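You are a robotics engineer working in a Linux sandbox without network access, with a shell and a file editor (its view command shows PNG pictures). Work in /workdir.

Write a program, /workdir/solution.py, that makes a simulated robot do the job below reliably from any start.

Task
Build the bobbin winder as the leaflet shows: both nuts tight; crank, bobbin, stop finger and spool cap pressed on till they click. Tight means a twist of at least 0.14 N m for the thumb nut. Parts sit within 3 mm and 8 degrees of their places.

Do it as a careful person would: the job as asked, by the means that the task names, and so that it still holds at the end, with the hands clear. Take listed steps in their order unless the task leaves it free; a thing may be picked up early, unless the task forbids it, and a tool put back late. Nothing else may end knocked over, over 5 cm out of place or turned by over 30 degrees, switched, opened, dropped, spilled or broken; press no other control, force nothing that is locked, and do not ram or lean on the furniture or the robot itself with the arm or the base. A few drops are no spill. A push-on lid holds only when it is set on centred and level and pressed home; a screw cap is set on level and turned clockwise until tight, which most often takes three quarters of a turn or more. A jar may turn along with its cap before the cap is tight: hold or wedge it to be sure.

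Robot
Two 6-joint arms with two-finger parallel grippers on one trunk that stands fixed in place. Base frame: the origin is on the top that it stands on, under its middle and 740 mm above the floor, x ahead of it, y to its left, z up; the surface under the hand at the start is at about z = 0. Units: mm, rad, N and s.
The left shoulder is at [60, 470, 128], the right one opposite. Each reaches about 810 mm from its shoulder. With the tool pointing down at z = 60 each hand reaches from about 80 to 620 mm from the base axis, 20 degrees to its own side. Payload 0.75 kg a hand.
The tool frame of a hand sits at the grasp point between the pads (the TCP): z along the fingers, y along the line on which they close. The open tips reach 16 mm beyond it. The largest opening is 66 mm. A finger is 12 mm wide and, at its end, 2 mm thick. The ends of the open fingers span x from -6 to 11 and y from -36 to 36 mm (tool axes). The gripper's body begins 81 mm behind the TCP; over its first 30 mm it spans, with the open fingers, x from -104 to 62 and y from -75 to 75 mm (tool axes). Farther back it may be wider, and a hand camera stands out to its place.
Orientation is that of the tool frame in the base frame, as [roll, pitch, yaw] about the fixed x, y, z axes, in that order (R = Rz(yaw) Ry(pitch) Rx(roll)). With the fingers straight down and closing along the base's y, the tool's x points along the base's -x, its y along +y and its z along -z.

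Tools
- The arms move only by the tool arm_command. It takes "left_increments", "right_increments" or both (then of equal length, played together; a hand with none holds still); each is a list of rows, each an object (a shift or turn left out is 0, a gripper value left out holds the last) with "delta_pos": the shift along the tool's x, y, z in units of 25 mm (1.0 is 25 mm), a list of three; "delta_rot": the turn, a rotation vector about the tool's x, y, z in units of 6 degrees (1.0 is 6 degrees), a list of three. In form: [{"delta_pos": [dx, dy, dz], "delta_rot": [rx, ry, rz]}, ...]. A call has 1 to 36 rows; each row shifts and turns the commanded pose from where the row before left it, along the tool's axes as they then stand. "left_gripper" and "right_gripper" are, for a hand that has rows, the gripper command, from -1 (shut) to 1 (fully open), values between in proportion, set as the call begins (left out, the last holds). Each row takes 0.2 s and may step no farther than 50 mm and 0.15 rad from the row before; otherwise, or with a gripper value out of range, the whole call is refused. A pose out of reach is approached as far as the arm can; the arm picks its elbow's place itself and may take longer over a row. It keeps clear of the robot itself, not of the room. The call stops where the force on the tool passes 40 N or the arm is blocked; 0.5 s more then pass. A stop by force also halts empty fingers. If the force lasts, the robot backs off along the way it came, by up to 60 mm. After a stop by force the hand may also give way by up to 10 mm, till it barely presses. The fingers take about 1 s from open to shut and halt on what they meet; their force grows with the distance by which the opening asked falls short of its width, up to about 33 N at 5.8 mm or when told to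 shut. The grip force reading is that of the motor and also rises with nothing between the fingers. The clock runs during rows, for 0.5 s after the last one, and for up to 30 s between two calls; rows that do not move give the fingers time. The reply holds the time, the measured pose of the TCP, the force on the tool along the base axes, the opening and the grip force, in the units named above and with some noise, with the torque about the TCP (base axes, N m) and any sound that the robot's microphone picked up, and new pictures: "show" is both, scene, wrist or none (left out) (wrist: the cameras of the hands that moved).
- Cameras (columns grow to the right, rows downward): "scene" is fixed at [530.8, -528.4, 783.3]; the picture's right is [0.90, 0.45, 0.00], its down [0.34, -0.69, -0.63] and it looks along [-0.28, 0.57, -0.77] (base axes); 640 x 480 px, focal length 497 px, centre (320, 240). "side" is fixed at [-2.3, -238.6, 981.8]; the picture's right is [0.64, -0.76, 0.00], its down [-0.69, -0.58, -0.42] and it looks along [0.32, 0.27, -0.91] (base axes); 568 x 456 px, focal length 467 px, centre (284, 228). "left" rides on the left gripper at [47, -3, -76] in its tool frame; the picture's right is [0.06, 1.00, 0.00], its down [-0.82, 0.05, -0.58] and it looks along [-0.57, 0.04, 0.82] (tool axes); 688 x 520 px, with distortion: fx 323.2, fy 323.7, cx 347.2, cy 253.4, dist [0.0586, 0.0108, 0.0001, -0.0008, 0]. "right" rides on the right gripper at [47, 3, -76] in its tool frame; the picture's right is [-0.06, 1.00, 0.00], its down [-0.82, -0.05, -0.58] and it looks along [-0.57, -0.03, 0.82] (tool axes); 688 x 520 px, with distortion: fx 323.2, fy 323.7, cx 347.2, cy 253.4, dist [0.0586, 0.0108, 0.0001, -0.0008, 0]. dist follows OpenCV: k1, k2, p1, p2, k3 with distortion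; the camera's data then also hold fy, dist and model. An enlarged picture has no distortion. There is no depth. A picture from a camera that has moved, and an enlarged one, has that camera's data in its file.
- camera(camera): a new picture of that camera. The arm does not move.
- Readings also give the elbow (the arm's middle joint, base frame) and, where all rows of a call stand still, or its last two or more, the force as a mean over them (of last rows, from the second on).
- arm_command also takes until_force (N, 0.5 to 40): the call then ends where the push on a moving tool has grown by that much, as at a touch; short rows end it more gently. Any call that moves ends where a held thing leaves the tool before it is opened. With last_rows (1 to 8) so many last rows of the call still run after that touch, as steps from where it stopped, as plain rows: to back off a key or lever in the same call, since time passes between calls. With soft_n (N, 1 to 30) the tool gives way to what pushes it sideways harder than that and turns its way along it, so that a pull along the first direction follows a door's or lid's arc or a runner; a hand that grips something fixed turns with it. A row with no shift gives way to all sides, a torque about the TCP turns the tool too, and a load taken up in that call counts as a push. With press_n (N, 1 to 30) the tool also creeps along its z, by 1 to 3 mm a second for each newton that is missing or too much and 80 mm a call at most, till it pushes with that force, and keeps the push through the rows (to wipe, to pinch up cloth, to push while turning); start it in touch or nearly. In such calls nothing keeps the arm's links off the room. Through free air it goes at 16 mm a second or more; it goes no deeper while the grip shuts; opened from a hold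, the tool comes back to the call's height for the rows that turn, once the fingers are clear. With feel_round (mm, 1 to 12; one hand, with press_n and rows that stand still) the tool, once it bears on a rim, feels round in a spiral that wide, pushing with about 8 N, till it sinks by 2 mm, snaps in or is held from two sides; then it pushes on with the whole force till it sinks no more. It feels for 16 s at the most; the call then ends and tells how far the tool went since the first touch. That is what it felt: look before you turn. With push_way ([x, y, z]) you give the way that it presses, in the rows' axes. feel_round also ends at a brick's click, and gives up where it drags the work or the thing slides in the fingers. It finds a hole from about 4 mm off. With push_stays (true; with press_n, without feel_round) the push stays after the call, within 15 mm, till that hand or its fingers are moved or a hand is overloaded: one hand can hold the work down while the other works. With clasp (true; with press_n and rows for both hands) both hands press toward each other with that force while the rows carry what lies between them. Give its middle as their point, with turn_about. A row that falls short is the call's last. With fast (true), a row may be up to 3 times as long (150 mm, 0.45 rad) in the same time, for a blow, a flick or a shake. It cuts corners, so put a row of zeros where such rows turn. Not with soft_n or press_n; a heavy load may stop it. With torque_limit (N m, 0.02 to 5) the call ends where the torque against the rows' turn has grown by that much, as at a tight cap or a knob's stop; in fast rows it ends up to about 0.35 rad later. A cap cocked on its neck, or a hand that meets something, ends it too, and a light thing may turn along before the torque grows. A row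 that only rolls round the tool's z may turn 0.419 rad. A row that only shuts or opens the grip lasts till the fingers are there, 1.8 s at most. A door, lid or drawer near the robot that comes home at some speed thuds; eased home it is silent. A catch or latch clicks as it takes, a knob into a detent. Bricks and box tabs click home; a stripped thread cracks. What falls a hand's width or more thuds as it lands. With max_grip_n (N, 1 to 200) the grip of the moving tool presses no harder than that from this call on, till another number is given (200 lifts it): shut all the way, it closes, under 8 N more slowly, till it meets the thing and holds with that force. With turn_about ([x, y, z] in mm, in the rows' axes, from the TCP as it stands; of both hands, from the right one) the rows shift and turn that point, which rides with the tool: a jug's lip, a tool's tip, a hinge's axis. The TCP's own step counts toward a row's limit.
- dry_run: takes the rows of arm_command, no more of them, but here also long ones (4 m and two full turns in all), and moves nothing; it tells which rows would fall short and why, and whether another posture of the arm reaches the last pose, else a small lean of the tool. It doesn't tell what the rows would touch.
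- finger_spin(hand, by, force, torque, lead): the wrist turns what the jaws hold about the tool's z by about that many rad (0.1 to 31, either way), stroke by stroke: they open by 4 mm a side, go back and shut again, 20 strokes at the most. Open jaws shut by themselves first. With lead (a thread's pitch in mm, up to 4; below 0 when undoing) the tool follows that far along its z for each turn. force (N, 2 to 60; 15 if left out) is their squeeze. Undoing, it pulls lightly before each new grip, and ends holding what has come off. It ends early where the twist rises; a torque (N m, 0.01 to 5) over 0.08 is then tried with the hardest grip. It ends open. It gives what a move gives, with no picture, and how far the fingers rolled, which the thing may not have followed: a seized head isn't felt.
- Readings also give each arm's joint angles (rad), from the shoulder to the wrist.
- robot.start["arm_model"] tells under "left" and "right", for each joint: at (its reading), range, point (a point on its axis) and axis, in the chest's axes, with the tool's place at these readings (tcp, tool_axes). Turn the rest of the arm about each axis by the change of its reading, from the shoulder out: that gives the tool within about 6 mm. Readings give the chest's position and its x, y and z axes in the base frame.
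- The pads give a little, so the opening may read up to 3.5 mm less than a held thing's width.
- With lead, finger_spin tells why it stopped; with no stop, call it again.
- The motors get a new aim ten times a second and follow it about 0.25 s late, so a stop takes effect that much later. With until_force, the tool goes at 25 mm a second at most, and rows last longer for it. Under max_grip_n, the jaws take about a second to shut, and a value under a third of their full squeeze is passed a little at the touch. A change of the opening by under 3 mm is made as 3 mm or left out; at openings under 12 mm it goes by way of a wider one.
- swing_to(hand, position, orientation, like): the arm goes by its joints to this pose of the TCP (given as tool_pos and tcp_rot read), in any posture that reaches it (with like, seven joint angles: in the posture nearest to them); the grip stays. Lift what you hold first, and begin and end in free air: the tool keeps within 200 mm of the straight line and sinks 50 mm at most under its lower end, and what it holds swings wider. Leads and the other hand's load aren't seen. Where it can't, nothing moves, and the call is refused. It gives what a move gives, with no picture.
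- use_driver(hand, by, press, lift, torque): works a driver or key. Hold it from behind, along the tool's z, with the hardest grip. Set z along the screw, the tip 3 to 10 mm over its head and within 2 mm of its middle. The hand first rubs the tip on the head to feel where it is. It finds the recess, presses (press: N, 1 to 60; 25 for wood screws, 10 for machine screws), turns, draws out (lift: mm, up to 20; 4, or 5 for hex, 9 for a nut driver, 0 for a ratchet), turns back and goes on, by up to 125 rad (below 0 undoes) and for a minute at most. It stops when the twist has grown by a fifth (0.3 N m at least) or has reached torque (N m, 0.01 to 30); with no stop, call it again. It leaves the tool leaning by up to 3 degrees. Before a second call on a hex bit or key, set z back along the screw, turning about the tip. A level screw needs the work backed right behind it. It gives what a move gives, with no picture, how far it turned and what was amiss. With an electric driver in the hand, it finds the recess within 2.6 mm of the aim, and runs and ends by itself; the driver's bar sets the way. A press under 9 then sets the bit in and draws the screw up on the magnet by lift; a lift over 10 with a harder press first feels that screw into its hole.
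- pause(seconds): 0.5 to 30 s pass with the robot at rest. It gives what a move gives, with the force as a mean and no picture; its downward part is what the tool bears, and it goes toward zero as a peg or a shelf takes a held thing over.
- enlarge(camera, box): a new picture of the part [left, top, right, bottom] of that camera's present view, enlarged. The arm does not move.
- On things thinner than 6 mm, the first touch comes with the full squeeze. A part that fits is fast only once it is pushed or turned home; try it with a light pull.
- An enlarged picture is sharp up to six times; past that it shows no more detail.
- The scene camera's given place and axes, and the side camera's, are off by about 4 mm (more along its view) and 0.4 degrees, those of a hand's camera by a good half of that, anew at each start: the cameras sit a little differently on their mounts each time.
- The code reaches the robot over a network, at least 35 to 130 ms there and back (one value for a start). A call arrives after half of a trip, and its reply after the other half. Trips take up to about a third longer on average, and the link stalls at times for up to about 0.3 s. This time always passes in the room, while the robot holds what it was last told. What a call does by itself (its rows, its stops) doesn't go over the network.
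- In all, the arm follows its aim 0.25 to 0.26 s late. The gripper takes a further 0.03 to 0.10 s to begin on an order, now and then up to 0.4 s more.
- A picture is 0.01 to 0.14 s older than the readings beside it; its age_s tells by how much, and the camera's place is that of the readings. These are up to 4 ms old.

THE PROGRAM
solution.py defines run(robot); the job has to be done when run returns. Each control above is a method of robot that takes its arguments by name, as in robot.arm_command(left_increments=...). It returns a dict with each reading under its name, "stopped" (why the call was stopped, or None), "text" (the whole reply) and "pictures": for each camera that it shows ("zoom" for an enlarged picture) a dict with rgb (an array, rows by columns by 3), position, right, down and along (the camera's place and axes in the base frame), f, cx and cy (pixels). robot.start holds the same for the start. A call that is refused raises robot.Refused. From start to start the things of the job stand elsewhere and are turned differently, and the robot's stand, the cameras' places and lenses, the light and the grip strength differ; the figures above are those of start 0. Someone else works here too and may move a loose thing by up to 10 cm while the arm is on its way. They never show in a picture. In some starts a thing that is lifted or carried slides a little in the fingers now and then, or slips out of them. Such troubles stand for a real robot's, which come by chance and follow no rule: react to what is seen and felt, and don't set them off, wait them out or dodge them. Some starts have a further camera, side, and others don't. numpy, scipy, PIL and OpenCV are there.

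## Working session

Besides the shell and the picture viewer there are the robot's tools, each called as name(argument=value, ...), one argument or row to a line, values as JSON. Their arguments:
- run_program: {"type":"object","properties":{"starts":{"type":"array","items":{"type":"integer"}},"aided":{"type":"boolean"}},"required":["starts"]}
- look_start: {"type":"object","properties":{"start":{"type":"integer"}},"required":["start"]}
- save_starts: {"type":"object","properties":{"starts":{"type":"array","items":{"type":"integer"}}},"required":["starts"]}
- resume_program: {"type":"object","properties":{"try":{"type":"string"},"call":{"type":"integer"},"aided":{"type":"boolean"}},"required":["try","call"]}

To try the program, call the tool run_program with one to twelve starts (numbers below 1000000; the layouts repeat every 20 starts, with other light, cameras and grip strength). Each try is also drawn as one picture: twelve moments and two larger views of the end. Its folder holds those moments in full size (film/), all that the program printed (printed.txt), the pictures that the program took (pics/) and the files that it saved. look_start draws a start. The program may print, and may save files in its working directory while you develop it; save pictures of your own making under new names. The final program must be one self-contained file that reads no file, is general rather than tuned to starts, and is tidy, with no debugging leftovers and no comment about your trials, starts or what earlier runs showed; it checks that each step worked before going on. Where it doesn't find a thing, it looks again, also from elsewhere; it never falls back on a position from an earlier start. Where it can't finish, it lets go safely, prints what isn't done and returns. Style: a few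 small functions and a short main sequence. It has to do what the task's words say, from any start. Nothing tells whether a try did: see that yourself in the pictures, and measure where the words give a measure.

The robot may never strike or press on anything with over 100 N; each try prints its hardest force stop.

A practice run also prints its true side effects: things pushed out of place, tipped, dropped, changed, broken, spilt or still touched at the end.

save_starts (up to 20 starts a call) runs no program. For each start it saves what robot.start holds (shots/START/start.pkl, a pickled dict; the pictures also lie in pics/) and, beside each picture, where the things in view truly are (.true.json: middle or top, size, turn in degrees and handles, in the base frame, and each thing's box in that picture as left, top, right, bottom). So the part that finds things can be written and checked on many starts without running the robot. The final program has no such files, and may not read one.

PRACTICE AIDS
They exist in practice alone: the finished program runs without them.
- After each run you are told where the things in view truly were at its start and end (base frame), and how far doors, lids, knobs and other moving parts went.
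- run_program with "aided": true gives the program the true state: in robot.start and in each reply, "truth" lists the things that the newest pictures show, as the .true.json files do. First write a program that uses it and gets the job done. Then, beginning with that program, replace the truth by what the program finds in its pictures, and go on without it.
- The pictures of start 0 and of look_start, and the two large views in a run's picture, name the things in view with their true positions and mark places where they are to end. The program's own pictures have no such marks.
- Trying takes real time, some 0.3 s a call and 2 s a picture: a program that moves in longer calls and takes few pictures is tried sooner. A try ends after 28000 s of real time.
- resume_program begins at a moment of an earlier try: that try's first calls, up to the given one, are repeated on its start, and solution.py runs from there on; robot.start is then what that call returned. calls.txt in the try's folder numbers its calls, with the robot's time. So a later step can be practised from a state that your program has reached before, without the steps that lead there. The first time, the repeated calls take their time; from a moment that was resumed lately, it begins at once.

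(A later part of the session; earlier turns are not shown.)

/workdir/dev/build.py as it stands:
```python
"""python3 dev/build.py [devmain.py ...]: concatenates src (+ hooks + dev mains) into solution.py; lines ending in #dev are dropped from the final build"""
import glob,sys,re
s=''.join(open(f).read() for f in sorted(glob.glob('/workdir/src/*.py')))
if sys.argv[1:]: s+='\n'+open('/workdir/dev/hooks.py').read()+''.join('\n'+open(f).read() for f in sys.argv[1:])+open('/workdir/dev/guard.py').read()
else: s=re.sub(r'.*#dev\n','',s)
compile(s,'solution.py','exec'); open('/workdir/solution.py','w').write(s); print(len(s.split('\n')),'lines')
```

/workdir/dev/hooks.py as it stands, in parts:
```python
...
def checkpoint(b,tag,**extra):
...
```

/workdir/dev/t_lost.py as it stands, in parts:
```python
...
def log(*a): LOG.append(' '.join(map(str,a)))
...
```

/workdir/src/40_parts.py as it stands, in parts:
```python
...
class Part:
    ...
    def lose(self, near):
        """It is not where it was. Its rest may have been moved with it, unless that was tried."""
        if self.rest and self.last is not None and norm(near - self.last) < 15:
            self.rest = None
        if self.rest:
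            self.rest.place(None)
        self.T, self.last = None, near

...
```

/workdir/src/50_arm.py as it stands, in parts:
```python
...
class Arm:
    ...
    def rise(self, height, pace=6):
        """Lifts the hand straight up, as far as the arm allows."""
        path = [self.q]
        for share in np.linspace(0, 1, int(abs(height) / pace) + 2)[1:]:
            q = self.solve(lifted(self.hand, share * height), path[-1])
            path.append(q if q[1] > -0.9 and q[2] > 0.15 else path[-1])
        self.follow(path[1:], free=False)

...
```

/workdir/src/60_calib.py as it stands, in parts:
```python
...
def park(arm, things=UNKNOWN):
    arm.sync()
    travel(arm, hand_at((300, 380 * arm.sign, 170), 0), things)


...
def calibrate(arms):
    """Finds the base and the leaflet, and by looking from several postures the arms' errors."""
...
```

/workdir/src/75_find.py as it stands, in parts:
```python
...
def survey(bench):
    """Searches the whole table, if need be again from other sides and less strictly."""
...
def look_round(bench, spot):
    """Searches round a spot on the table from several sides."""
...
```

View /tmp/m.png

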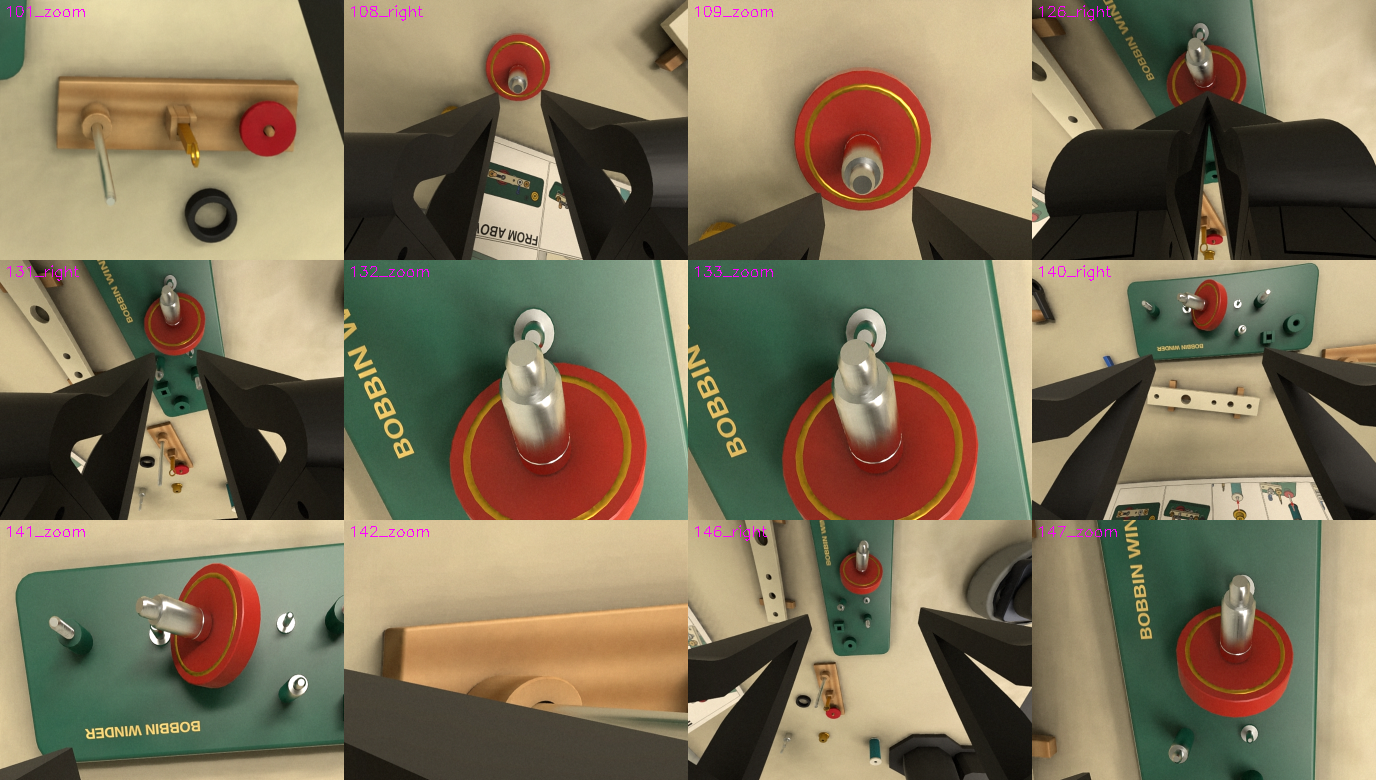

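```bash
cd /workdir && cat > dev/m_lost2.py <<'E'
def resumed(robot):
    log('START',time.strftime('%X'),os.getcwd()); robot.n=int(open('/workdir/dev/lost.txt').read().split()[1])
def build(bench):
    k=int(open('/workdir/dev/lost.txt').read().split()[0]); part=bench.parts[k]
    arm=next(a for a in bench.arms if not a.parked); tips=arm.tips
    arm.rise(40)
    for a in bench.arms: park(a)
    bench.base, bench.leaflet = calibrate(bench.arms)
    for q in bench.parts[:k+1]: q.fitted=True
    survey(bench)
    part.fitted=False; part.touched=part.fallen=True; part.setbacks=1; part.lose(tips)
    checkpoint(bench,'found')
    look_round(bench, tips*(1,1,0))
    log('FOUND',part.T)
E
echo "0 109" > dev/lost.txt; sed -n 104,112p runs/076_start240/calls.txt; python3 dev/build.py dev/m_lost2.py; grep -n "#dev" src/75_find.py | cut -c1-260; cat dev/t_lost.py | head -40
```

```text
104 178.2 s arm_command
105 179.0 s swing_to
106 179.8 s arm_command
107 179.9 s enlarge
108 180.2 s enlarge
109 181.5 s arm_command
110 183.7 s arm_command
111 184.7 s swing_to
112 186.1 s arm_command
2158 lines
152:            log('    suspect', suspect.thing.name, '%.2f %.2f' % (score, blemish(wide, painted, suspect, T)), middle, tilt_of(T)) if VERBOSE else 0  #dev
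157:        log('  found', best[1].name, '%.2f' % best[0], best[2][:3, 3], 'tilt %.0f' % (tilt_of(best[2]) * 57.3))  #dev
163:    rec('survey', arm.side, wide, bench.base)  #dev
172:        rec('patch', arm.side, view, None, patch=fresh[0])  #dev
"""t_lost.py [-v] [case numbers]: searches again, on the recorded views, for parts that fell"""
exec(open('dev/lib.py').read())
import itertools
# run, part, true middle
CASES=[('041_start81',4,(360,24,4)),('041_start80',4,(261,-12,24)),('041_start82',4,(306,-165,12)),('041_start83',4,(344,-48,4)),('041_start84',4,(245,16,4)),('041_start87',4,(365,28,4)),
 ('041_start80',11,(265,51,26)),('041_start85',11,(276,49,57)),('041_start86',11,(209,59,19)),('041_start84',7,(286,174,10)),('041_start84',12,(233,234,24)),
 ('041_start81',9,(277,-80,22)),('041_start81',10,(340,269,32)),('041_start87',1,(436,222,13)),('041_start87',11,(298,120,7)),('041_start84',10,(250,260,11))]
VERBOSE='-v' in sys.argv
LOG=[]
def log(*a): LOG.append(' '.join(map(str,a)))
def groups(d,name):
    on=False; g=None
    for tag,n,v,T,k in recs(f'runs/{d}/rec.pkl'):
        if on and tag=='seen': break
        on|=tag=='seen' and n==name
        if on and tag=='survey':
            if g: yield g
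            g=[v]
        elif on and g and tag=='patch': g.append(v)
    if g: yield g
def crop(v,p):
    px=np.clip(v.pixels(p),0,v.size); low,high=px.min(0),px.max(0); size=v.size*np.clip(((high-low+24)/v.size).max(),1/3,.9); c=np.clip((low+high-size)/2,0,v.size-size).astype(int); size=size.astype(int)
    z=View.__new__(View); z.__dict__.update(v.__dict__); s=v.size/size; z.grains={}
    z.rgb=cv2.resize(v.rgb[c[1]:c[1]+size[1],c[0]:c[0]+size[0]],tuple(v.size),interpolation=cv2.INTER_CUBIC); z.blind=cv2.resize(v.blind[c[1]:c[1]+size[1],c[0]:c[0]+size[0]].astype(np.uint8),tuple(v.size))>0
    z.f=v.f*s; z.centre=(v.centre-c+.5)*s-.5; return z
class A:
    side='x'
    def __init__(s,g): s.g=g
    def look(s): return s.g[0]
    def zoom(s,v,p):
        q=p.reshape(4,-1,3).mean(0); c=crop(v,p)
        ok=[z for z in s.g[1:] if z.sees(q,0).mean()>.97*v.sees(q,0).mean() and z.f[0]>.7*c.f[0]]
        return max(ok,key=lambda z:z.f[0]) if ok else c
def setup(i):
    d,k,at=CASES[i]; b=load_cp(f'runs/{d}/cp_{k-1 if k!=7 else 4}.pkl'); p=b.parts[k]
    for q in b.parts:
        if q.T is None and not q.fitted: q.T=pose((900,0,0)); q.rest=None
    if k>4 and d[-2:] in('81','84'):
        b.parts[4].T={'81':upright(360,24,0,np.radians(-86)),'84':upright(245,16,0,np.radians(-95))}[d[-2:]]
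        if d[-2:]=='81': b.rests[0].T=upright(425,85,0,np.radians(-110))
```

resume_program(
  try="076_start240",
  call=109,
)

```text
start 240: the program ran to its end; ended at 182 s after 0 calls; force stops 0; side effects: none; picture: runs/077_start240/film.png
truly, at the start (base frame, mm): drive wheel middle [409.0, -213.0, 24.0], turned -56.0 degrees; idler hub middle [338.0, 364.0, 7.0], turned 83.0 degrees; rubber tyre middle [362.0, 229.0, 5.0], turned -157.0 degrees; spindle middle [430.0, 352.0, 23.0], turned 24.0 degrees; bridge plate middle [338.0, -53.0, 16.0], turned -100.0 degrees; spool pin middle [296.0, 150.0, 49.0], turned -89.0 degrees; felt pad middle [294.0, 254.0, 20.0], turned -89.0 degrees; thread spool middle [203.0, 394.0, 26.0], turned -97.0 degrees; thread guide middle [295.0, 202.0, 32.0], turned -89.0 degrees; thumb nut middle [481.0, -251.0, 7.0], turned 100.0 degrees; thumb nut middle [266.0, -340.0, 7.0], turned 145.0 degrees; crank middle [185.0, -277.0, 8.0], turned 6.0 degrees; bobbin middle [325.0, 68.0, 6.0], turned 76.0 degrees; stop finger middle [277.0, -193.0, 6.0], turned -72.0 degrees; spool cap middle [59.0, -181.0, 6.0], turned -130.0 degrees; bridge rest middle [338.0, -52.0, 6.0], turned -100.0 degrees
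truly, at the end (base frame, mm): drive wheel middle [210.0, -49.0, 52.0], turned -6.0 degrees; idler hub middle [338.0, 364.0, 7.0], turned 83.0 degrees; rubber tyre middle [362.0, 229.0, 5.0], turned -157.0 degrees; spindle middle [430.0, 352.0, 23.0], turned 24.0 degrees; bridge plate middle [338.0, -53.0, 16.0], turned -100.0 degrees; spool pin middle [296.0, 150.0, 49.0], turned -89.0 degrees; felt pad middle [294.0, 254.0, 20.0], turned -89.0 degrees; thread spool middle [203.0, 394.0, 26.0], turned -97.0 degrees; thread guide middle [295.0, 202.0, 32.0], turned -89.0 degrees; thumb nut middle [481.0, -251.0, 7.0], turned 100.0 degrees; thumb nut middle [266.0, -340.0, 7.0], turned 145.0 degrees; crank middle [185.0, -277.0, 8.0], turned 6.0 degrees; bobbin middle [325.0, 68.0, 6.0], turned 76.0 degrees; stop finger middle [277.0, -193.0, 6.0], turned -72.0 degrees; spool cap middle [59.0, -181.0, 6.0], turned -130.0 degrees; winder base middle [220.0, -20.0, 29.0], turned -90.0 degrees
```

```bash
cd /workdir; grep -v "dry" runs/077_start240/log.txt | sed 's/  */ /g' | cut -c1-130 | tail -40; cat dev/lib.py
```

```text
START 14:08:36 /workdir/runs/077_start240
CRASH Traceback (most recent call last):
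 File "solution.py", line 2155, in run
 try: _run(robot)
 ~~~~^^^^^^^
 File "solution.py", line 2069, in run
 bench = Bench(robot)
 File "solution.py", line 1515, in __init__
 self.robot, self.arms = robot, [Arm(robot, side) for side in ("right", "left")]
 ~~~^^^^^^^^^^^^^
 File "solution.py", line 570, in __init__
 view = View(start["pictures"][side])
 ~~~~~~~~~~~~~~~~~^^^^^^
KeyError: 'right'

import glob as _g, sys, pickle, os, time
for _f in sorted(_g.glob('/workdir/src/*.py')): exec(compile(open(_f).read(),_f,'exec'))
np.set_printoptions(precision=2, suppress=True, linewidth=200)
DEG=np.array([1,1,1,57.3,57.3,57.3])
def overlay(view,rowsets,scale=1,box=None,gamma=.8):
    im=(255*np.clip(view.rgb/190,0,1)**gamma).astype(np.uint8)[...,::-1].copy()
    im[view.blind,0]=np.minimum(im[view.blind,0].astype(int)+50,255)
    o=np.zeros(2)
    if box is not None: im=im[max(box[1],0):box[3],max(box[0],0):box[2]]; o=np.maximum(box[:2],0)
    im=cv2.resize(im,None,fx=scale,fy=scale,interpolation=cv2.INTER_CUBIC)
    for rows,col in zip(rowsets,[(255,0,255),(0,255,255),(255,255,0),(0,0,255)]*9):
        for p in view.pixels(rows[:,:3]): cv2.circle(im,tuple((((p-o+.5)*scale-.5)*16).astype(int)),11,col,-1,cv2.LINE_AA,4)
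    return im

def log(*a): print(*a)
def rec(*a,**k): pass
def save(*a,**k): pass
JL=[]; SIGHTS=[]
def recs(f):
    with open(f,'rb') as h:
        while True:
            try: tag,name,d,T,k=pickle.load(h)
            except EOFError: return
            v=View.__new__(View); v.__dict__.update(d)
            if v.rgb.ndim<3: v.rgb=cv2.imdecode(v.rgb,1).astype(np.float32)/.8; v.blind=np.unpackbits(v.blind)[:v.size.prod()].reshape(v.size[::-1])>0
            v.rgb=v.rgb.astype(np.float32); yield tag,name,v,T,k
TRUTH=pickle.load(open('/workdir/dev/truth20.pkl','rb'))
def load_cp(path):
    class U(pickle.Unpickler):
        def find_class(s,m,n): return globals()[n] if m=='devmod' else super().find_class(m,n)
    b=U(open(path,'rb')).load()[0]
    for p,new in zip(b.parts,kit()): p.__dict__.update({k:v for k,v in new.__dict__.items() if k not in('T','fitted','moves','rest')})
    for r,sh in zip(b.rests,(PLATE_REST,PIN_REST)): r.shape=sh
    for a in b.arms: a.spin=np.sign(a.axes[5]@a.tool[:3,2]); a.adrift=False
    return b
def sheet(tiles,cols,w=172,out='/tmp/m.png',labels=None):
    h=w*520//688; tiles=[cv2.resize(t,(w,h),interpolation=cv2.INTER_AREA) for t in tiles]
    for t,l in zip(tiles,labels or []): cv2.putText(t,str(l),(2,11),0,.38,(255,0,255),1)
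    while len(tiles)%cols: tiles.append(tiles[0]*0)
    cv2.imwrite(out,np.vstack([np.hstack(tiles[i:i+cols]) for i in range(0,len(tiles),cols)]))
VERBOSE=0
```

```bash
cd /workdir && cp dev/solution_076.bak solution.py && md5sum solution.py && wc solution.py && ls dev | head -100 && ls src
```

```text
33c311f8a7f69b2e30275b933813e389  solution.py
 2041 13002 96417 solution.py
__pycache__
an1.py
an2.py
an3.py
basefit.py
build.py
calan.py
calan2.py
calan3.py
calan4.py
calan5.py
calan6.py
cover.py
ed.py
eng.py
fake.py
fingfit.py
guard.py
hooks.py
kin.py
layouts.pkl
layouts.py
lib.py
lost.txt
m_collect.py
m_drop.py
m_find.py
m_flip.py
m_j.py
m_lost.py
m_lost2.py
m_none.py
m_nut.py
m_nut2.py
m_one.py
m_pin.py
m_probe.py
m_side.py
m_slip.py
m_turn.py
m_turn2.py
m_two.py
mini.py
mont.py
ortho.py
partfit.py
partfit2.py
pics.py
resume.txt
ringfit.py
sag.py
sag2.py
sag3.py
sag4.py
seg.py
show.sh
smoke.py
solution_066.bak
solution_072.bak
solution_076.bak
stats.py
stitch.py
surv.py
surv2.py
t_elbow.py
t_feat.py
t_find.py
t_flip.py
t_held.py
t_held2.py
t_held3.py
t_held4.py
t_insp.py
t_insp2.py
t_leaf.py
t_lost.py
t_match.py
t_nutelbow.py
t_plan.py
t_press.py
t_show.py
t_stat.py
t_swing.py
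truth20.pkl
00_head.py
10_geom.py
20_shapes.py
30_view.py
40_parts.py
50_arm.py
55_bench.py
60_calib.py
70_plan.py
75_find.py
80_work.py
```

```bash
cd /workdir && sed -n 1,620p solution.py
```

```text
"""Builds the bobbin winder in the order of its leaflet."""
from collections import namedtuple
from itertools import islice, product

import cv2
import numpy as np
from numpy.linalg import norm
from scipy.ndimage import gaussian_filter1d
from scipy.optimize import least_squares
from scipy.spatial.transform import Rotation

# ------------------------------------------------------------------ poses (4 x 4, mm)

UP = np.array([0.0, 0.0, 1.0])


def pose(at=(0, 0, 0), turn=(0, 0, 0)):
    """Pose from a position and a rotation vector or matrix."""
    T = np.eye(4)
    turn = np.asarray(turn, float)
    T[:3, :3] = turn if turn.ndim == 2 else cv2.Rodrigues(turn)[0]
    T[:3, 3] = at
    return T


def upright(x, y, z=0.0, yaw=0.0):
    return pose((x, y, z), (0, 0, yaw))


def lifted(T, height):
    return pose((0, 0, height)) @ T


def inv(T):
    return pose(-T[:3, :3].T @ T[:3, 3], T[:3, :3].T)


def apply(T, points):
    return np.asarray(points, float) @ T[:3, :3].T + T[:3, 3]


def rotvec(R):
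    return Rotation.from_matrix(R[:3, :3]).as_rotvec()


def nudged(T, step, pivot=None):
    """T shifted by step[:3] and turned by step[3:] about a pivot, in the outer frame."""
    pivot = T[:3, 3] if pivot is None else np.asarray(pivot, float)
    return pose(pivot + step[:3], step[3:]) @ pose(-pivot) @ T


def gap(A, B):
    """The step that nudges pose B onto pose A."""
    return np.r_[A[:3, 3] - B[:3, 3], rotvec(A[:3, :3] @ B[:3, :3].T)]


def yaw_of(T):
    return np.arctan2(T[1, 0], T[0, 0])


def tilt_of(T):
    return np.arccos(np.clip(T[2, 2], -1, 1))


def askew(T):
    """Whether a pose is neither upright nor upside down."""
    return abs(T[2, 2]) < 0.985


def wrap(angle):
    return (angle + np.pi) % (2 * np.pi) - np.pi


def unit(v):
    return v / np.maximum(norm(v, axis=-1, keepdims=True), 1e-9)
# ------------------------------------------------------------------ shapes

# A solid is a profile of (radius, height) swept round an upright axis, or round a rectangle
# of half sides hx, hy, in a frame of its own if it has one. A shape is a list of solids.
Solid = namedtuple("Solid", "profile x y hx hy frame", defaults=(0, 0, 0, 0, None))
CORNERS = [(1, 1), (-1, 1), (-1, -1), (1, -1)]


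def block(x, y, hx, hy, foot, top):
    return Solid([(0, foot), (0, top)], x, y, hx, hy)


def ring(solid, radius, spacing):
    """Points round a solid at a radius of its profile, and their outward normals."""
    points, normals = [], []
    for k, corner in enumerate(CORNERS):
        a, b = (np.multiply(c, (solid.hx, solid.hy)) for c in (corner, CORNERS[(k + 1) % 4]))
        bend, run = int(np.ceil(radius * np.pi / 2 / spacing)), int(norm(b - a) / spacing)
        angles = np.r_[k + (np.arange(bend) + 0.5) / max(bend, 1), np.full(run, k + 1)] * np.pi / 2
        along = np.r_[np.zeros(bend), (np.arange(run) + 0.5) / max(run, 1)]
        normals.append(np.c_[np.cos(angles), np.sin(angles)])
        points.append(a + np.outer(along, b - a) + radius * normals[-1])
    return np.vstack(points) + (solid.x, solid.y), np.vstack(normals)


def inward(solid, points):
    return points if solid.frame is None else apply(inv(solid.frame), points)


def rims(solid, eye, spacing, outline_only):
    """The level edges of a solid that face the eye, as rows of point and tangent."""
    profile = np.array(solid.profile, float)
    faces = unit(np.diff(profile, axis=0)[:, ::-1] * (1, -1))
    faces = np.vstack([(0, -1), faces, (0, 1) if faces[-1, 0] else (-1, 0)])
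    for (radius, z), below, above in zip(profile, faces, faces[1:]):
        xy, out = ring(solid, radius, spacing)
        points = np.c_[xy, np.full(len(xy), z)]
        sight = np.c_[((eye[:2] - xy) * out).sum(1), eye[2] - points[:, 2]]
        a, b = sight @ below > 0, sight @ above > 0
        convex = below[0] * above[1] > below[1] * above[0]
        seen = a ^ b if outline_only or below @ above > 0.77 else a | b if convex else a & b
        yield np.c_[points, -out[:, 1], out[:, 0], np.zeros(len(xy))][seen]


def flanks(solid, eye, spacing):
    """The rising edges of a solid as the eye sees them, as rows of point and tangent."""
    centre = np.array([solid.x, solid.y], float)
    to_eye = eye[:2] - centre
    for (r0, z0), (r1, z1) in zip(solid.profile, solid.profile[1:]):
        if z1 - z0 < 2:
            continue
        lines = []
        if solid.hx == 0:
            grazing = (r0 + (eye[2] - z0) * (r1 - r0) / (z1 - z0)) / max(norm(to_eye), 1e-6)
            if abs(grazing) < 1:
                angles = np.arctan2(to_eye[1], to_eye[0]) + np.arccos(grazing) * np.array([1, -1])
                lines = [(r0 * out, r1 * out) for out in np.c_[np.cos(angles), np.sin(angles)]]
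        elif r0 == 0:
            half = np.array([solid.hx, solid.hy])
            lines = [(half * c, half * c) for c in CORNERS if (to_eye * c > half).any()]
        for foot, top in lines:
            yield segment(np.r_[centre + foot, z0], np.r_[centre + top, z1], spacing)


def segment(a, b, spacing):
    count = max(int(norm(b - a) / spacing), 1)
    points = a + np.outer((np.arange(count) + 0.5) / count, b - a)
    return np.c_[points, np.tile(unit(b - a), (count, 1))]


def covered(shape, eye, points):
    """Which points the shape hides from the eye, all in the shape's frame."""
    hidden = np.zeros(len(points), bool)
    for solid in shape:
        start = inward(solid, points)
        start, sight = start - (solid.x, solid.y, 0), unit(inward(solid, eye) - start) + 1e-9
        for (r0, z0), (r1, z1) in zip(solid.profile, solid.profile[1:]):
            if z1 - z0 < 1:
                continue
            r = min(r0, r1) - 0.15
            spans = [(np.array([[z0 + 0.1], [z1 - 0.1]]) - start[:, 2]) / sight[:, 2]]
            if solid.hx:
                spans += [(np.array([[-h - r], [h + r]]) - start[:, i]) / sight[:, i]
                          for i, h in enumerate((solid.hx, solid.hy))]
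            else:
                a, b = (sight[:, :2] ** 2).sum(1), (start[:, :2] * sight[:, :2]).sum(1)
                root = np.sqrt(np.maximum(b * b - a * ((start[:, :2] ** 2).sum(1) - r * r), 0))
                spans.append(np.array([-b - root, -b + root]) / a)
            spans = np.sort(spans, axis=1)
            hidden |= spans[:, 1].min(0) > np.maximum(spans[:, 0].max(0), 0.2)
    return hidden


def contour(shape, eye, spacing):
    """The visible edges of a shape. A broad slab gives its outline alone and hides nothing."""
    slabs = [solid.hx > 30 and solid.hy > 30 for solid in shape]
    rows = []
    for solid, slab in zip(shape, slabs):
        own = inward(solid, eye)
        edges = [*rims(solid, own, spacing * (1 + slab), slab), *flanks(solid, own, spacing)]
        rows += edges if solid.frame is None else [moved(solid.frame, edge) for edge in edges]
    rows = np.vstack(rows)
    return rows[~covered([solid for solid, slab in zip(shape, slabs) if not slab], eye, rows[:, :3])]


def moved(T, rows):
    return np.c_[apply(T, rows[:, :3]), rows[:, 3:] @ T[:3, :3].T]


def shifted(shape, x, z):
    step = pose((x, 0, z))
    return [solid._replace(frame=step if solid.frame is None else step @ solid.frame) for solid in shape]


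def around(points, margin):
    return np.vstack([points + (margin * x, margin * y, 0) for x, y in CORNERS])


def cloud(shape, spacing=8):
    """Points on the rims of a shape."""
    found = []
    for solid in shape:
        for radius, z in solid.profile:
            points = np.insert(ring(solid, max(radius, 0.1), spacing)[0], 2, z, axis=1)
            found.append(points if solid.frame is None else apply(solid.frame, points))
    return np.vstack(found)
# ------------------------------------------------------------------ pictures


class View:
    """A picture with its camera. Its pose T may be replaced by a better estimate."""

    def __init__(self, picture):
        rgb = picture["rgb"].astype(np.float32)
        self.rgb = rgb * np.float32(150 / max(np.percentile(rgb[::4, ::4], 90), 1))
        axes = np.stack([picture[k] for k in ("right", "down", "along")], 1)
        self.T = pose(picture["position"], Rotation.from_matrix(axes).as_matrix())
        self.f = np.array([picture["f"], picture.get("fy", picture["f"])])
        self.centre = np.array([picture["cx"], picture["cy"]]) - 0.5
        self.dist = np.array(picture.get("dist", np.zeros(5)), float)
        self.size = np.array(rgb.shape[1::-1])
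        self.blind, self.grains = np.zeros(rgb.shape[:2], bool), {}

    @property
    def eye(self):
        return self.T[:3, 3]

    def pixels(self, points):
        local = apply(inv(self.T), points)
        u = np.clip(local[..., :2] / np.maximum(local[..., 2:], 1e-3), -3, 3)
        r2 = (u * u).sum(-1, keepdims=True)
        k1, k2, p1, p2 = self.dist[:4]
        skew = r2 * (p2, p1) + 2 * u * (u @ (p2, p1))[..., None]
        return self.centre + self.f * (u * (1 + k1 * r2 + k2 * r2 * r2) + skew)

    def rays(self, pixels):
        u = (np.asarray(pixels, float).reshape(-1, 1, 2) - self.centre) / self.f
        u = cv2.undistortPoints(u, np.eye(3), self.dist).reshape(-1, 2)
        return np.c_[u, np.ones(len(u))] @ self.T[:3, :3].T

    def on_level(self, pixels, z):
        rays = self.rays(pixels)
        return self.eye + rays * (z - self.eye[2]) / np.minimum(rays[:, 2:], -1e-3)

    def sees(self, points, margin=3):
        pixels = self.pixels(points)
        inside = ((pixels > margin) & (pixels < self.size - 1 - margin)).all(-1)
        col, row = np.moveaxis(np.clip(pixels, 0, self.size - 1).round().astype(int), -1, 0)
        return inside & ~self.blind[row, col]

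    def sample(self, image, pixels):
        pixels = np.asarray(pixels, np.float32)
        return cv2.remap(image, pixels[..., 0], pixels[..., 1], cv2.INTER_LINEAR,
                         borderMode=cv2.BORDER_REPLICATE)

    def edges(self, shape, T, spacing, others=()):
        """The edges of a shape at pose T that this picture shows, past the other shapes."""
        rows = moved(T, contour(shape, apply(inv(T), self.eye), spacing))
        rows = rows[self.sees(rows[:, :3])]
        for other, at in others:
            rows = rows[~covered(other, apply(inv(at), self.eye), apply(inv(at), rows[:, :3]))]
        return rows

    def across(self, rows):
        """The pixels of edge points, and the edge's normal at each."""
        pixels = self.pixels(rows[:, :3])
        along = unit(self.pixels(rows[:, :3] + 0.1 * rows[:, 3:]) - pixels)
        return pixels, along[:, ::-1] * (1, -1)

    def steps(self, pixels, normals, reach, blur):
        """Colour steps along each normal: their distances in pixels and their weights."""
        offsets = np.arange(-reach - 3 * blur, reach + 3 * blur, 0.5 * blur)
        lines = pixels[:, None] + offsets[:, None] * normals[:, None]
        aside = blur * normals[:, None, ::-1] * (1, -1)
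        colours = sum(self.sample(self.rgb, lines + k * aside) for k in (-1, 0, 1)) / 3
        slope = 2 * norm(gaussian_filter1d(colours, 1.6, axis=1, order=1), axis=2)
        a, b, c = slope[:, :-2], slope[:, 1:-1], slope[:, 2:]
        peak = (b > a) & (b >= c) & (b > 2)
        exact = offsets[1:-1] + peak * 0.25 * blur * (a - c) / np.minimum(a - 2 * b + c, -1e-6)
        return exact, peak * b * b / (b * b + 36) * np.sqrt(b / (slope.max(1)[:, None] + 1e-6))

    def grain(self, shrink):
        """The way that edges run in the shrunk picture, as cosine and sine of the doubled angle."""
        if shrink not in self.grains:
            rgb = cv2.resize(self.rgb, None, fx=1 / shrink, fy=1 / shrink, interpolation=cv2.INTER_AREA)
            rgb = cv2.GaussianBlur(rgb, (0, 0), 0.7)
            gx, gy = cv2.Sobel(rgb, -1, 1, 0) / 8, cv2.Sobel(rgb, -1, 0, 1) / 8
            xx, xy, yy = (gx * gx).sum(2), (gx * gy).sum(2), (gy * gy).sum(2)
            self.grains[shrink] = np.dstack([xx - yy, 2 * xy]) / (xx + yy + 16)[..., None]
        return self.grains[shrink]

    def search(self, rows, shifts, step):
        """How well the edges match for each of the shifts, which lie a step apart."""
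        pixels, normals = self.across(rows)
        slope = np.stack([self.pixels(rows[:, :3] + e) - pixels for e in np.eye(3)])
        shrink = max(int(step * norm(slope[:2], axis=2).mean() / 1.5), 1)
        found = self.sample(self.grain(shrink), (pixels + np.tensordot(shifts, slope, 1) + 0.5) / shrink - 0.5)
        ways = np.c_[normals[:, 0] ** 2 - normals[:, 1] ** 2, 2 * normals[:, 0] * normals[:, 1]]
        return (found * ways).sum(2).mean(1)


Fit = namedtuple("Fit", "T share count spread")
EVIDENCE = 60  # the most independent edge points that one picture counts for


def leeway(shift, turn=0.0):
    """The steps that a fit may take, in mm and degrees along and about the axes."""
    return np.diag(np.r_[np.broadcast_to(shift, 3), np.radians(np.broadcast_to(turn, 3))])


def fit_edges(views, edges, T, free, scales=(2, 1, 0.5, 0.25), pivot=None):
    """Moves pose T till edges(view, T) lie on colour steps. The columns of free are the likely
    steps about the pivot, and scales the search widths in mm. Gives the pose, the share and
    count of edge points that found a step, and the covariance of the step."""
    pivot = T[:3, 3] if pivot is None else pivot
    start, total, found = T, np.zeros(free.shape[1]), np.zeros(0)
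    weight = np.eye(len(total))
    for scale in scales:
        terms = []
        for view in views:
            rows = edges(view, T)
            if len(rows) < 4:
                continue
            pixels, normals = view.across(rows)
            pull = np.stack([((view.pixels(rows[:, :3] + 0.01 * e) - pixels) * normals).sum(1)
                             for e in np.eye(3)], 1) / 0.01
            slope = np.c_[pull, np.cross(rows[:, :3] - pivot, pull)] @ free
            width = max(scale * np.median(norm(pull, axis=1)), 0.7)
            offsets, strength = view.steps(pixels, normals, 3 * width, max(1, width / 4))
            terms.append((slope / width, offsets / width, strength, min(1, EVIDENCE / len(rows))))
        if not terms:
            break
        step = np.zeros(len(total))
        for _ in range(8):
            weight, drive, found = np.eye(len(total)), -total, []
            for slope, offsets, strength, worth in terms:
                match = strength * np.exp(-0.5 * (offsets - (slope @ step)[:, None]) ** 2)
                match /= match.sum(1, keepdims=True) + 0.1
                found.append(match.sum(1))
                weight = weight + worth * slope.T @ (slope * found[-1][:, None])
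                drive = drive + worth * slope.T @ (match * offsets).sum(1)
            step = np.linalg.solve(weight, drive)
        total, found = total + step, np.concatenate(found)
        T = nudged(start, free @ total, pivot)
    share = found.mean() if len(found) else 0.0
    return Fit(T, share, found.sum(), free @ np.linalg.solve(weight, free.T))


def best_match(views, edges, guesses, reach, step=0.8, axes=np.eye(3)[:2]):
    """The guess and its shift along two axes with which the edges match best, and that match."""
    span = np.arange(-reach, reach + step / 2, step)
    shifts = np.stack(np.meshgrid(span, span), -1).reshape(-1, 2) @ axes
    best = guesses[0], 0.0
    for T in guesses:
        seen = [(view, edges(view, T)) for view in views]
        scores = sum(len(rows) * view.search(rows[::len(rows) // 250 + 1], shifts, step)
                     for view, rows in seen if len(rows)) / (sum(len(rows) for _, rows in seen) + 8)
        if np.max(scores) > best[1]:
            best = pose(shifts[scores.argmax()]) @ T, scores.max()
    return best

# ------------------------------------------------------------------ the kit, in the base's frame

PLAIN, RED, YELLOW, BLUE, DARK = 1, 2, 4, 8, 16
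ROW, DECK = -14.0, 16.0  # of the row of shafts, and the height of the base's top
STUDS, WIND = (-90.0, 52.0), 2.7
UNCAUGHT = 7.6  # a nut that stands higher over its seat has to be pushed into the thread
TIGHT = 0.18, 0.22  # N m: a nut has to take the first twist twice, or the second once
WHEEL_Y, IDLER_Y, SPINDLE_Y = -45.0, -1.5, 23.9
POST, SOCKET, BOSS = (22.0, 23.9), (32.0, 62.1), (18.0, 95.1)


def peg(y, collar, collar_top, radius, top):
    return Solid([(collar, 16), (collar, collar_top), (radius, collar_top), (radius, top - 1.5),
                  (radius - 1, top)], ROW, y)


BASE = [Solid([(12.3, 0), (14.3, 2), (14.3, 13.9), (12.2, 16)], 0, 0, 37.6, 110.6),
        *(peg(y, 7, 34.4, 3, 53) for y in STUDS),
        peg(WHEEL_Y, 5.7, 18, 3, 34), peg(IDLER_Y, 5.7, 18, 3, 43), peg(SPINDLE_Y, 4.7, 18, 2, 32),
        Solid([(5, 16), (5, 50), (2.5, 50), (2.5, 57), (1.5, 58)], *POST),
        block(*SOCKET, 7.3, 7.3, 16, 30), block(*SOCKET, 3.45, 3.45, 29.99, 30),
        Solid([(11, 16), (11, 30), (3.25, 30)], *BOSS)]


class Part:
    """A part of the kit. Its frame is at the foot of its hole. It ends at seat, and first meets
    its mate at the height entry. The fingers pinch it at that height, where it is that wide,
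    with one of the yaws (any, if it is round). T is where it lies, if that is known, and misses
    are the places where it was gone for in vain. arm is the arm that works on it, and held its
    pose in that hand since it was taken up."""

    def __init__(self, name, shape, paints, seat, entry, pinch, width, yaws=(), force=200, clicks=False):
        self.name, self.shape, self.paints = name, shape, paints
        self.seat, self.entry, self.pinch, self.width = upright(*seat), entry, pinch, width
        self.yaws, self.force, self.clicks = yaws, force, clicks
        self.points, self.lead = cloud(shape, 4), entry - seat[2]
        self.top = seat[2] + self.points[:, 2].max()
        self.stands_alone = name not in ("thread guide", "spool pin")
        self.T = self.last = self.rest = self.arm = self.hold = self.held = self.plan = None
        self.touched = self.fallen = self.free = self.fitted = False
        self.moves = self.setbacks = 0
        self.misses = []

    def place(self, T):
        self.T = T

    def lose(self, near):
        """It is not where it was. Its rest may have been moved with it, unless that was tried."""
        if self.rest and self.last is not None and norm(near - self.last) < 15:
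            self.rest = None
        if self.rest:
            self.rest.place(None)
        self.T, self.last = None, near

    @property
    def face(self):
        """The opening and the height with which the fingertips bear on its top."""
        (_, before), (radius, z) = self.shape[0].profile[-2:]
        return (0, self.top - self.seat[2, 3]) if z > before else (2 * radius + 3, before)

    def lowest(self, T):
        return apply(T, self.points)[:, 2].min()

    def grounded(self, T):
        """T, shifted so that the part rests on the table at the origin."""
        return pose((*-T[:2, 3], -self.lowest(T))) @ T

    def reversed(self, T):
        """The pose in which it takes the same room as at T, but upside down."""
        return T @ pose((0, 0, self.points[:, 2].max()), (np.pi, 0, 0))

    @property
    def lying(self):
        return int(tilt_of(self.T) > 0.8)


class Rest:
    """A stand for parts, each at a distance x from its middle and a height z."""

    paints, touched, misses = PLAIN | RED | YELLOW | DARK, False, ()

    def __init__(self, name, shape, *loads):
        self.name, self.shape, self.loads, self.T = name, shape, loads, None
        for part, _, _ in loads:
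            part.rest = self

    def laden(self):
        return self.shape + [solid for part, x, z in self.loads if part.rest
                             for solid in shifted(part.shape, x, z)]

    def place(self, T):
        self.T = T
        for part, x, z in self.loads:
            if part.rest:
                part.T = T if T is None else T @ pose((x, 0, z))


def middle_of(shape, T):
    return apply(T, cloud(shape)).mean(0)


def missed(thing, place):
    return sum(norm(place - miss) < 20 for miss in thing.misses)


def turned(*profile):
    return [Solid(profile)]


def holes(z, *places):
    return [Solid([(radius, z - 0.01), (radius, z)], x) for x, radius in places]


ALONG, ACROSS = (0, np.pi), (np.pi / 2, -np.pi / 2)
WHEEL = turned((27, 0), (27, 11.4), (26.5, 11.9), (7, 11.9), (7, 39), (6, 40), (4, 40), (4, 47), (3, 48))
WHEEL += holes(11.95, (0, 21), (0, 23))
HUB = turned((14.6, 0.1), (14.6, 1.6), (14.1, 2.1), (11, 2.1), (11, 12.5), (10, 14), (3.28, 14))
HUB += holes(0.1, (0, 4.2))
TYRE = turned((15.9, 0.2), (15.9, 8.4), (15.3, 9), (12, 9), (11, 8))
SPINDLE = turned((9.05, 0.1), (9.05, 13.8), (4, 13.8), (4, 31.5), (3.5, 32), (2.87, 32), (2.87, 43.8), (1.7, 45))
PLATE = [block(0, 0, 85, 13.9, 0, 8), *holes(8, (71, 3.8), (26, 7.8), (-17.5, 3.8), (-42.9, 4.8), (-71, 3.8))]
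NUT = turned((6.8, 0.7), (6.8, 4.8), (10.95, 4.8), (10.95, 12.4), (10.35, 13), (3.3, 13)) + holes(0.7, (0, 3.7))
BOBBIN = turned((10.35, 0.2), (10.35, 1.8), (9.25, 2.6), (9.25, 9.2), (10.35, 10), (10.35, 11.5), (9.85, 12),
                (4.1, 12), (2.85, 10.8))
CRANK = [*turned((8.97, 0.5), (8.97, 11.5), (4.26, 11.5)), block(24, 0, 16, 4.6, 0.8, 6.6),
         Solid([(4, 6.6), (7.1, 12.5), (7.1, 25.5), (4.4, 29)], 33.1)]
STOP = [*turned((7, 0.3), (7, 10.5), (6.5, 11), (2.73, 11)), block(15, 0, 8.7, 2.86, 0.4, 8.6)]
EYE = [(5.3 + 1.1 * np.sin(angle), -1.1 * np.cos(angle)) for angle in np.arange(12) * np.pi / 6]
GUIDE = [block(0, 0, 3.04, 3.04, 0, 35.5), Solid(EYE, frame=pose((0, 0, 41), (0, -np.pi / 2, 0)))]
PIN = turned((2, 0), (3, 1), (3, 80.5), (2, 82))
FELT = turned((17, 0), (17, 4), (3.6, 4))
SPOOL = turned((15, 0), (15, 2), (14, 2), (14, 50), (15, 50), (15, 52), (4.3, 52), (3.4, 51))
CAP = turned((16, 0.4), (16, 2.5), (9.6, 2.5), (9.6, 11.5), (9.1, 12), (3.25, 12)) + holes(0.4, (0, 3.7))
PIN_REST = [block(0, 0, 75.3, 22, 0, 8), block(0, 0, 7.7, 7.7, 8, 22), Solid([(9, 8), (9, 22)], 52.3),
            Solid([(7, 8), (7, 18), (2.55, 18), (2.55, 26.5)], -52.3)]
PLATE_REST = [block(-55, 0, 6, 25, 0, 12), block(55, 0, 6, 25, 0, 12), block(0, 0, 49, 6, 0, 4)]
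# How far some parts can lean and shift on their mates.
PLAY = [(GUIDE, 0.06, 0.8), (PIN, 0.036, 0.8), (TYRE, 0.27, 1.6)]


def kit():
    """The parts in the order of the leaflet."""
    right = -np.pi / 2
    return [Part("drive wheel", WHEEL, RED | PLAIN | YELLOW, (ROW, WHEEL_Y, 18), 34, 27, 14),
            Part("idler hub", HUB, YELLOW, (ROW, IDLER_Y, 18), 43, 12, 22),
            Part("rubber tyre", TYRE, DARK | PLAIN, (ROW, IDLER_Y, 20.6), 32, 7.5, 32, force=4),
            Part("spindle", SPINDLE, PLAIN, (ROW, SPINDLE_Y, 18), 32, 8, 18),
            Part("bridge plate", PLATE, PLAIN, (ROW, -19, 34.4, right), 58, 4, 28, ALONG),
            *(Part("thumb nut", NUT, YELLOW, (ROW, y, 42.4), 53, 10, 22) for y in STUDS),
            Part("bobbin", BOBBIN, PLAIN | DARK, (ROW, SPINDLE_Y, 50), 63, 5.5, 21, clicks=True),
            Part("crank", CRANK, DARK | PLAIN | RED | YELLOW, (ROW, WHEEL_Y, 58, right), 66, 7, 18, ALONG, clicks=True),
            Part("stop finger", STOP, BLUE, (*POST, 50, np.pi), 58, 7, 14, ALONG, clicks=True),
            Part("thread guide", GUIDE, YELLOW | PLAIN, (*SOCKET, 16, right), 30, 27, 6, ACROSS),
            Part("spool pin", PIN, PLAIN, (*BOSS, 16), 30, 55, 6),
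            Part("felt pad", FELT, RED, (*BOSS, 30), 98, 2, 34, force=4),
            Part("thread spool", SPOOL, BLUE | PLAIN | DARK, (*BOSS, 34), 98, 41, 30),
            Part("spool cap", CAP, YELLOW, (*BOSS, 87), 98, 10, 19.2, clicks=True)]

# ------------------------------------------------------------------ the arms

JOINTS = [0, 1, 3, 4, 5, 6]
STIFFNESS = np.array([43, 265, 227, 10, 37, 10])  # of the joints, in proportion
DOWN = np.diag([-1.0, 1.0, -1.0])
TIP = np.array([2.7, 0.0, 16.2])
# A finger's corners with the hand shut: near and far at the tip, far and near at the root, and
# outside at the tip.
FINGER = np.array([(7.4, 0, 16.3), (-2, -0.1, 16.1), (-18.3, 4.6, -29), (15.6, 19.1, -21.9),
                   (7.9, 3.1, 15.1)])


class Trouble(Exception):
    """A step did not work, and may be tried again."""


class Failure(Exception):
    """The job cannot be finished."""


def hand_at(tip, yaw, lean=0.0, roll=0.0):
    """The hand's pose with its fingertips at a point. At yaw 0 its camera looks along x; a
    positive lean points the fingers back, a positive roll to the left."""
    turn = Rotation.from_euler("ZXY", (yaw, roll, lean)).as_matrix()
    return pose(tip, turn @ DOWN) @ pose(-TIP)


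def fingers(width):
    return [(FINGER + (0, width / 2, 0)) * (1, side, 1) for side in (1, -1)]


def row(T, step):
    """The row of a command that nudges the hand on from T."""
    shift, turn = step.reshape(2, 3) @ T[:3, :3]
    return {"delta_pos": (shift / 25).tolist(), "delta_rot": (turn / np.radians(6)).tolist()}


class Arm:
    """One arm. q holds its true joint angles, aim the angles that the robot was last told, and
    root the step from where the robot reckons the arm to stand to where it does."""

    def __init__(self, robot, side):
        start, model = robot.start, robot.start["arm_model"][side]
        chest = pose(start["chest position"], np.transpose(start["chest axes"]))
        self.robot, self.side, self.sign = robot, side, 1 if side == "left" else -1
        self.zero, self.limits = np.array(model["at"])[JOINTS], np.array(model["range"])[JOINTS]
        self.points = apply(chest, model["point"])[JOINTS]
        self.axes = unit(np.array(model["axis"])[JOINTS] @ chest[:3, :3].T)
        tool_axes = Rotation.from_matrix(np.transpose(model["tool_axes"])).as_matrix()
        self.tool = chest @ pose(model["tcp"], tool_axes)
        self.shoulder, self.spin = self.points[1], np.sign(self.axes[5] @ self.tool[:3, 2])
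        self.offsets, self.trim, self.read = np.zeros(6), np.zeros((2, 6)), self.zero
        self.root, self.clicked, self.adrift = np.eye(4), False, False
        self.note(start)
        self.aim = self.read
        view = View(start["pictures"][side])
        self.given_mount = inv(self.hand) @ view.T
        self.mount = self.find_mount(view)

    def chain(self, q):
        """The hand's pose at these angles, and its step for each joint's turn."""
        T, points, axes = self.root, [], []
        for point, axis, angle in zip(self.points, self.axes, q - self.zero):
            points.append(apply(T, point))
            axes.append(T[:3, :3] @ axis)
            turn = cv2.Rodrigues(axis * angle)[0]
            T = T @ pose(point - turn @ point, turn)
        T = T @ self.tool
        return T, np.c_[np.cross(axes, T[:3, 3] - points), axes].T

    def solve(self, T, q):
        """The angles near q that bring the hand to T, or as near as they can."""
        lever = np.array([1, 1, 1, 200, 200, 200])
        for _ in range(25):
            now, slope = self.chain(q)
            miss, slope = gap(T, now) * lever, slope * lever[:, None]
            if np.abs(miss).max() < 0.01:
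                break
            step = np.linalg.solve(slope.T @ slope + 4 * np.eye(6), slope.T @ miss)
            q = q + step * min(1, 0.4 / np.abs(step).max())
        return q

    def posture(self, T):
        """The elbow-up angles for a pose, or None where it is out of easy reach."""
        was, out = self.tool[:2, 3] - self.shoulder[:2], apply(T, (0, 0, -200))[:2] - self.shoulder[:2]
        swing = wrap(np.arctan2(out[1], out[0]) - np.arctan2(was[1], was[0])) * self.axes[0, 2]
        q = np.array([wrap(self.zero[0] + swing), 0.2, 1.3, 0, 1.6, 0])
        q[5] = wrap(yaw_of(T) - yaw_of(self.chain(q)[0])) * self.axes[5, 2]
        q = self.solve(T, q)
        q[5] = wrap(q[5])
        free = np.minimum(q - self.limits[:, 0], self.limits[:, 1] - q).min() > 0.1
        easy = q[1] > -0.6 and q[2] > 0.3 and q[4] > 0.3 and abs(q[3]) < 1.5
        return q if free and easy and norm(gap(T, self.chain(q)[0])) < 0.1 else None

    @property
    def q(self):
        return self.read + self.offsets

    @property
    def hand(self):
        return self.chain(self.q)[0]

    @property
    def tips(self):
        return apply(self.hand, TIP)
```

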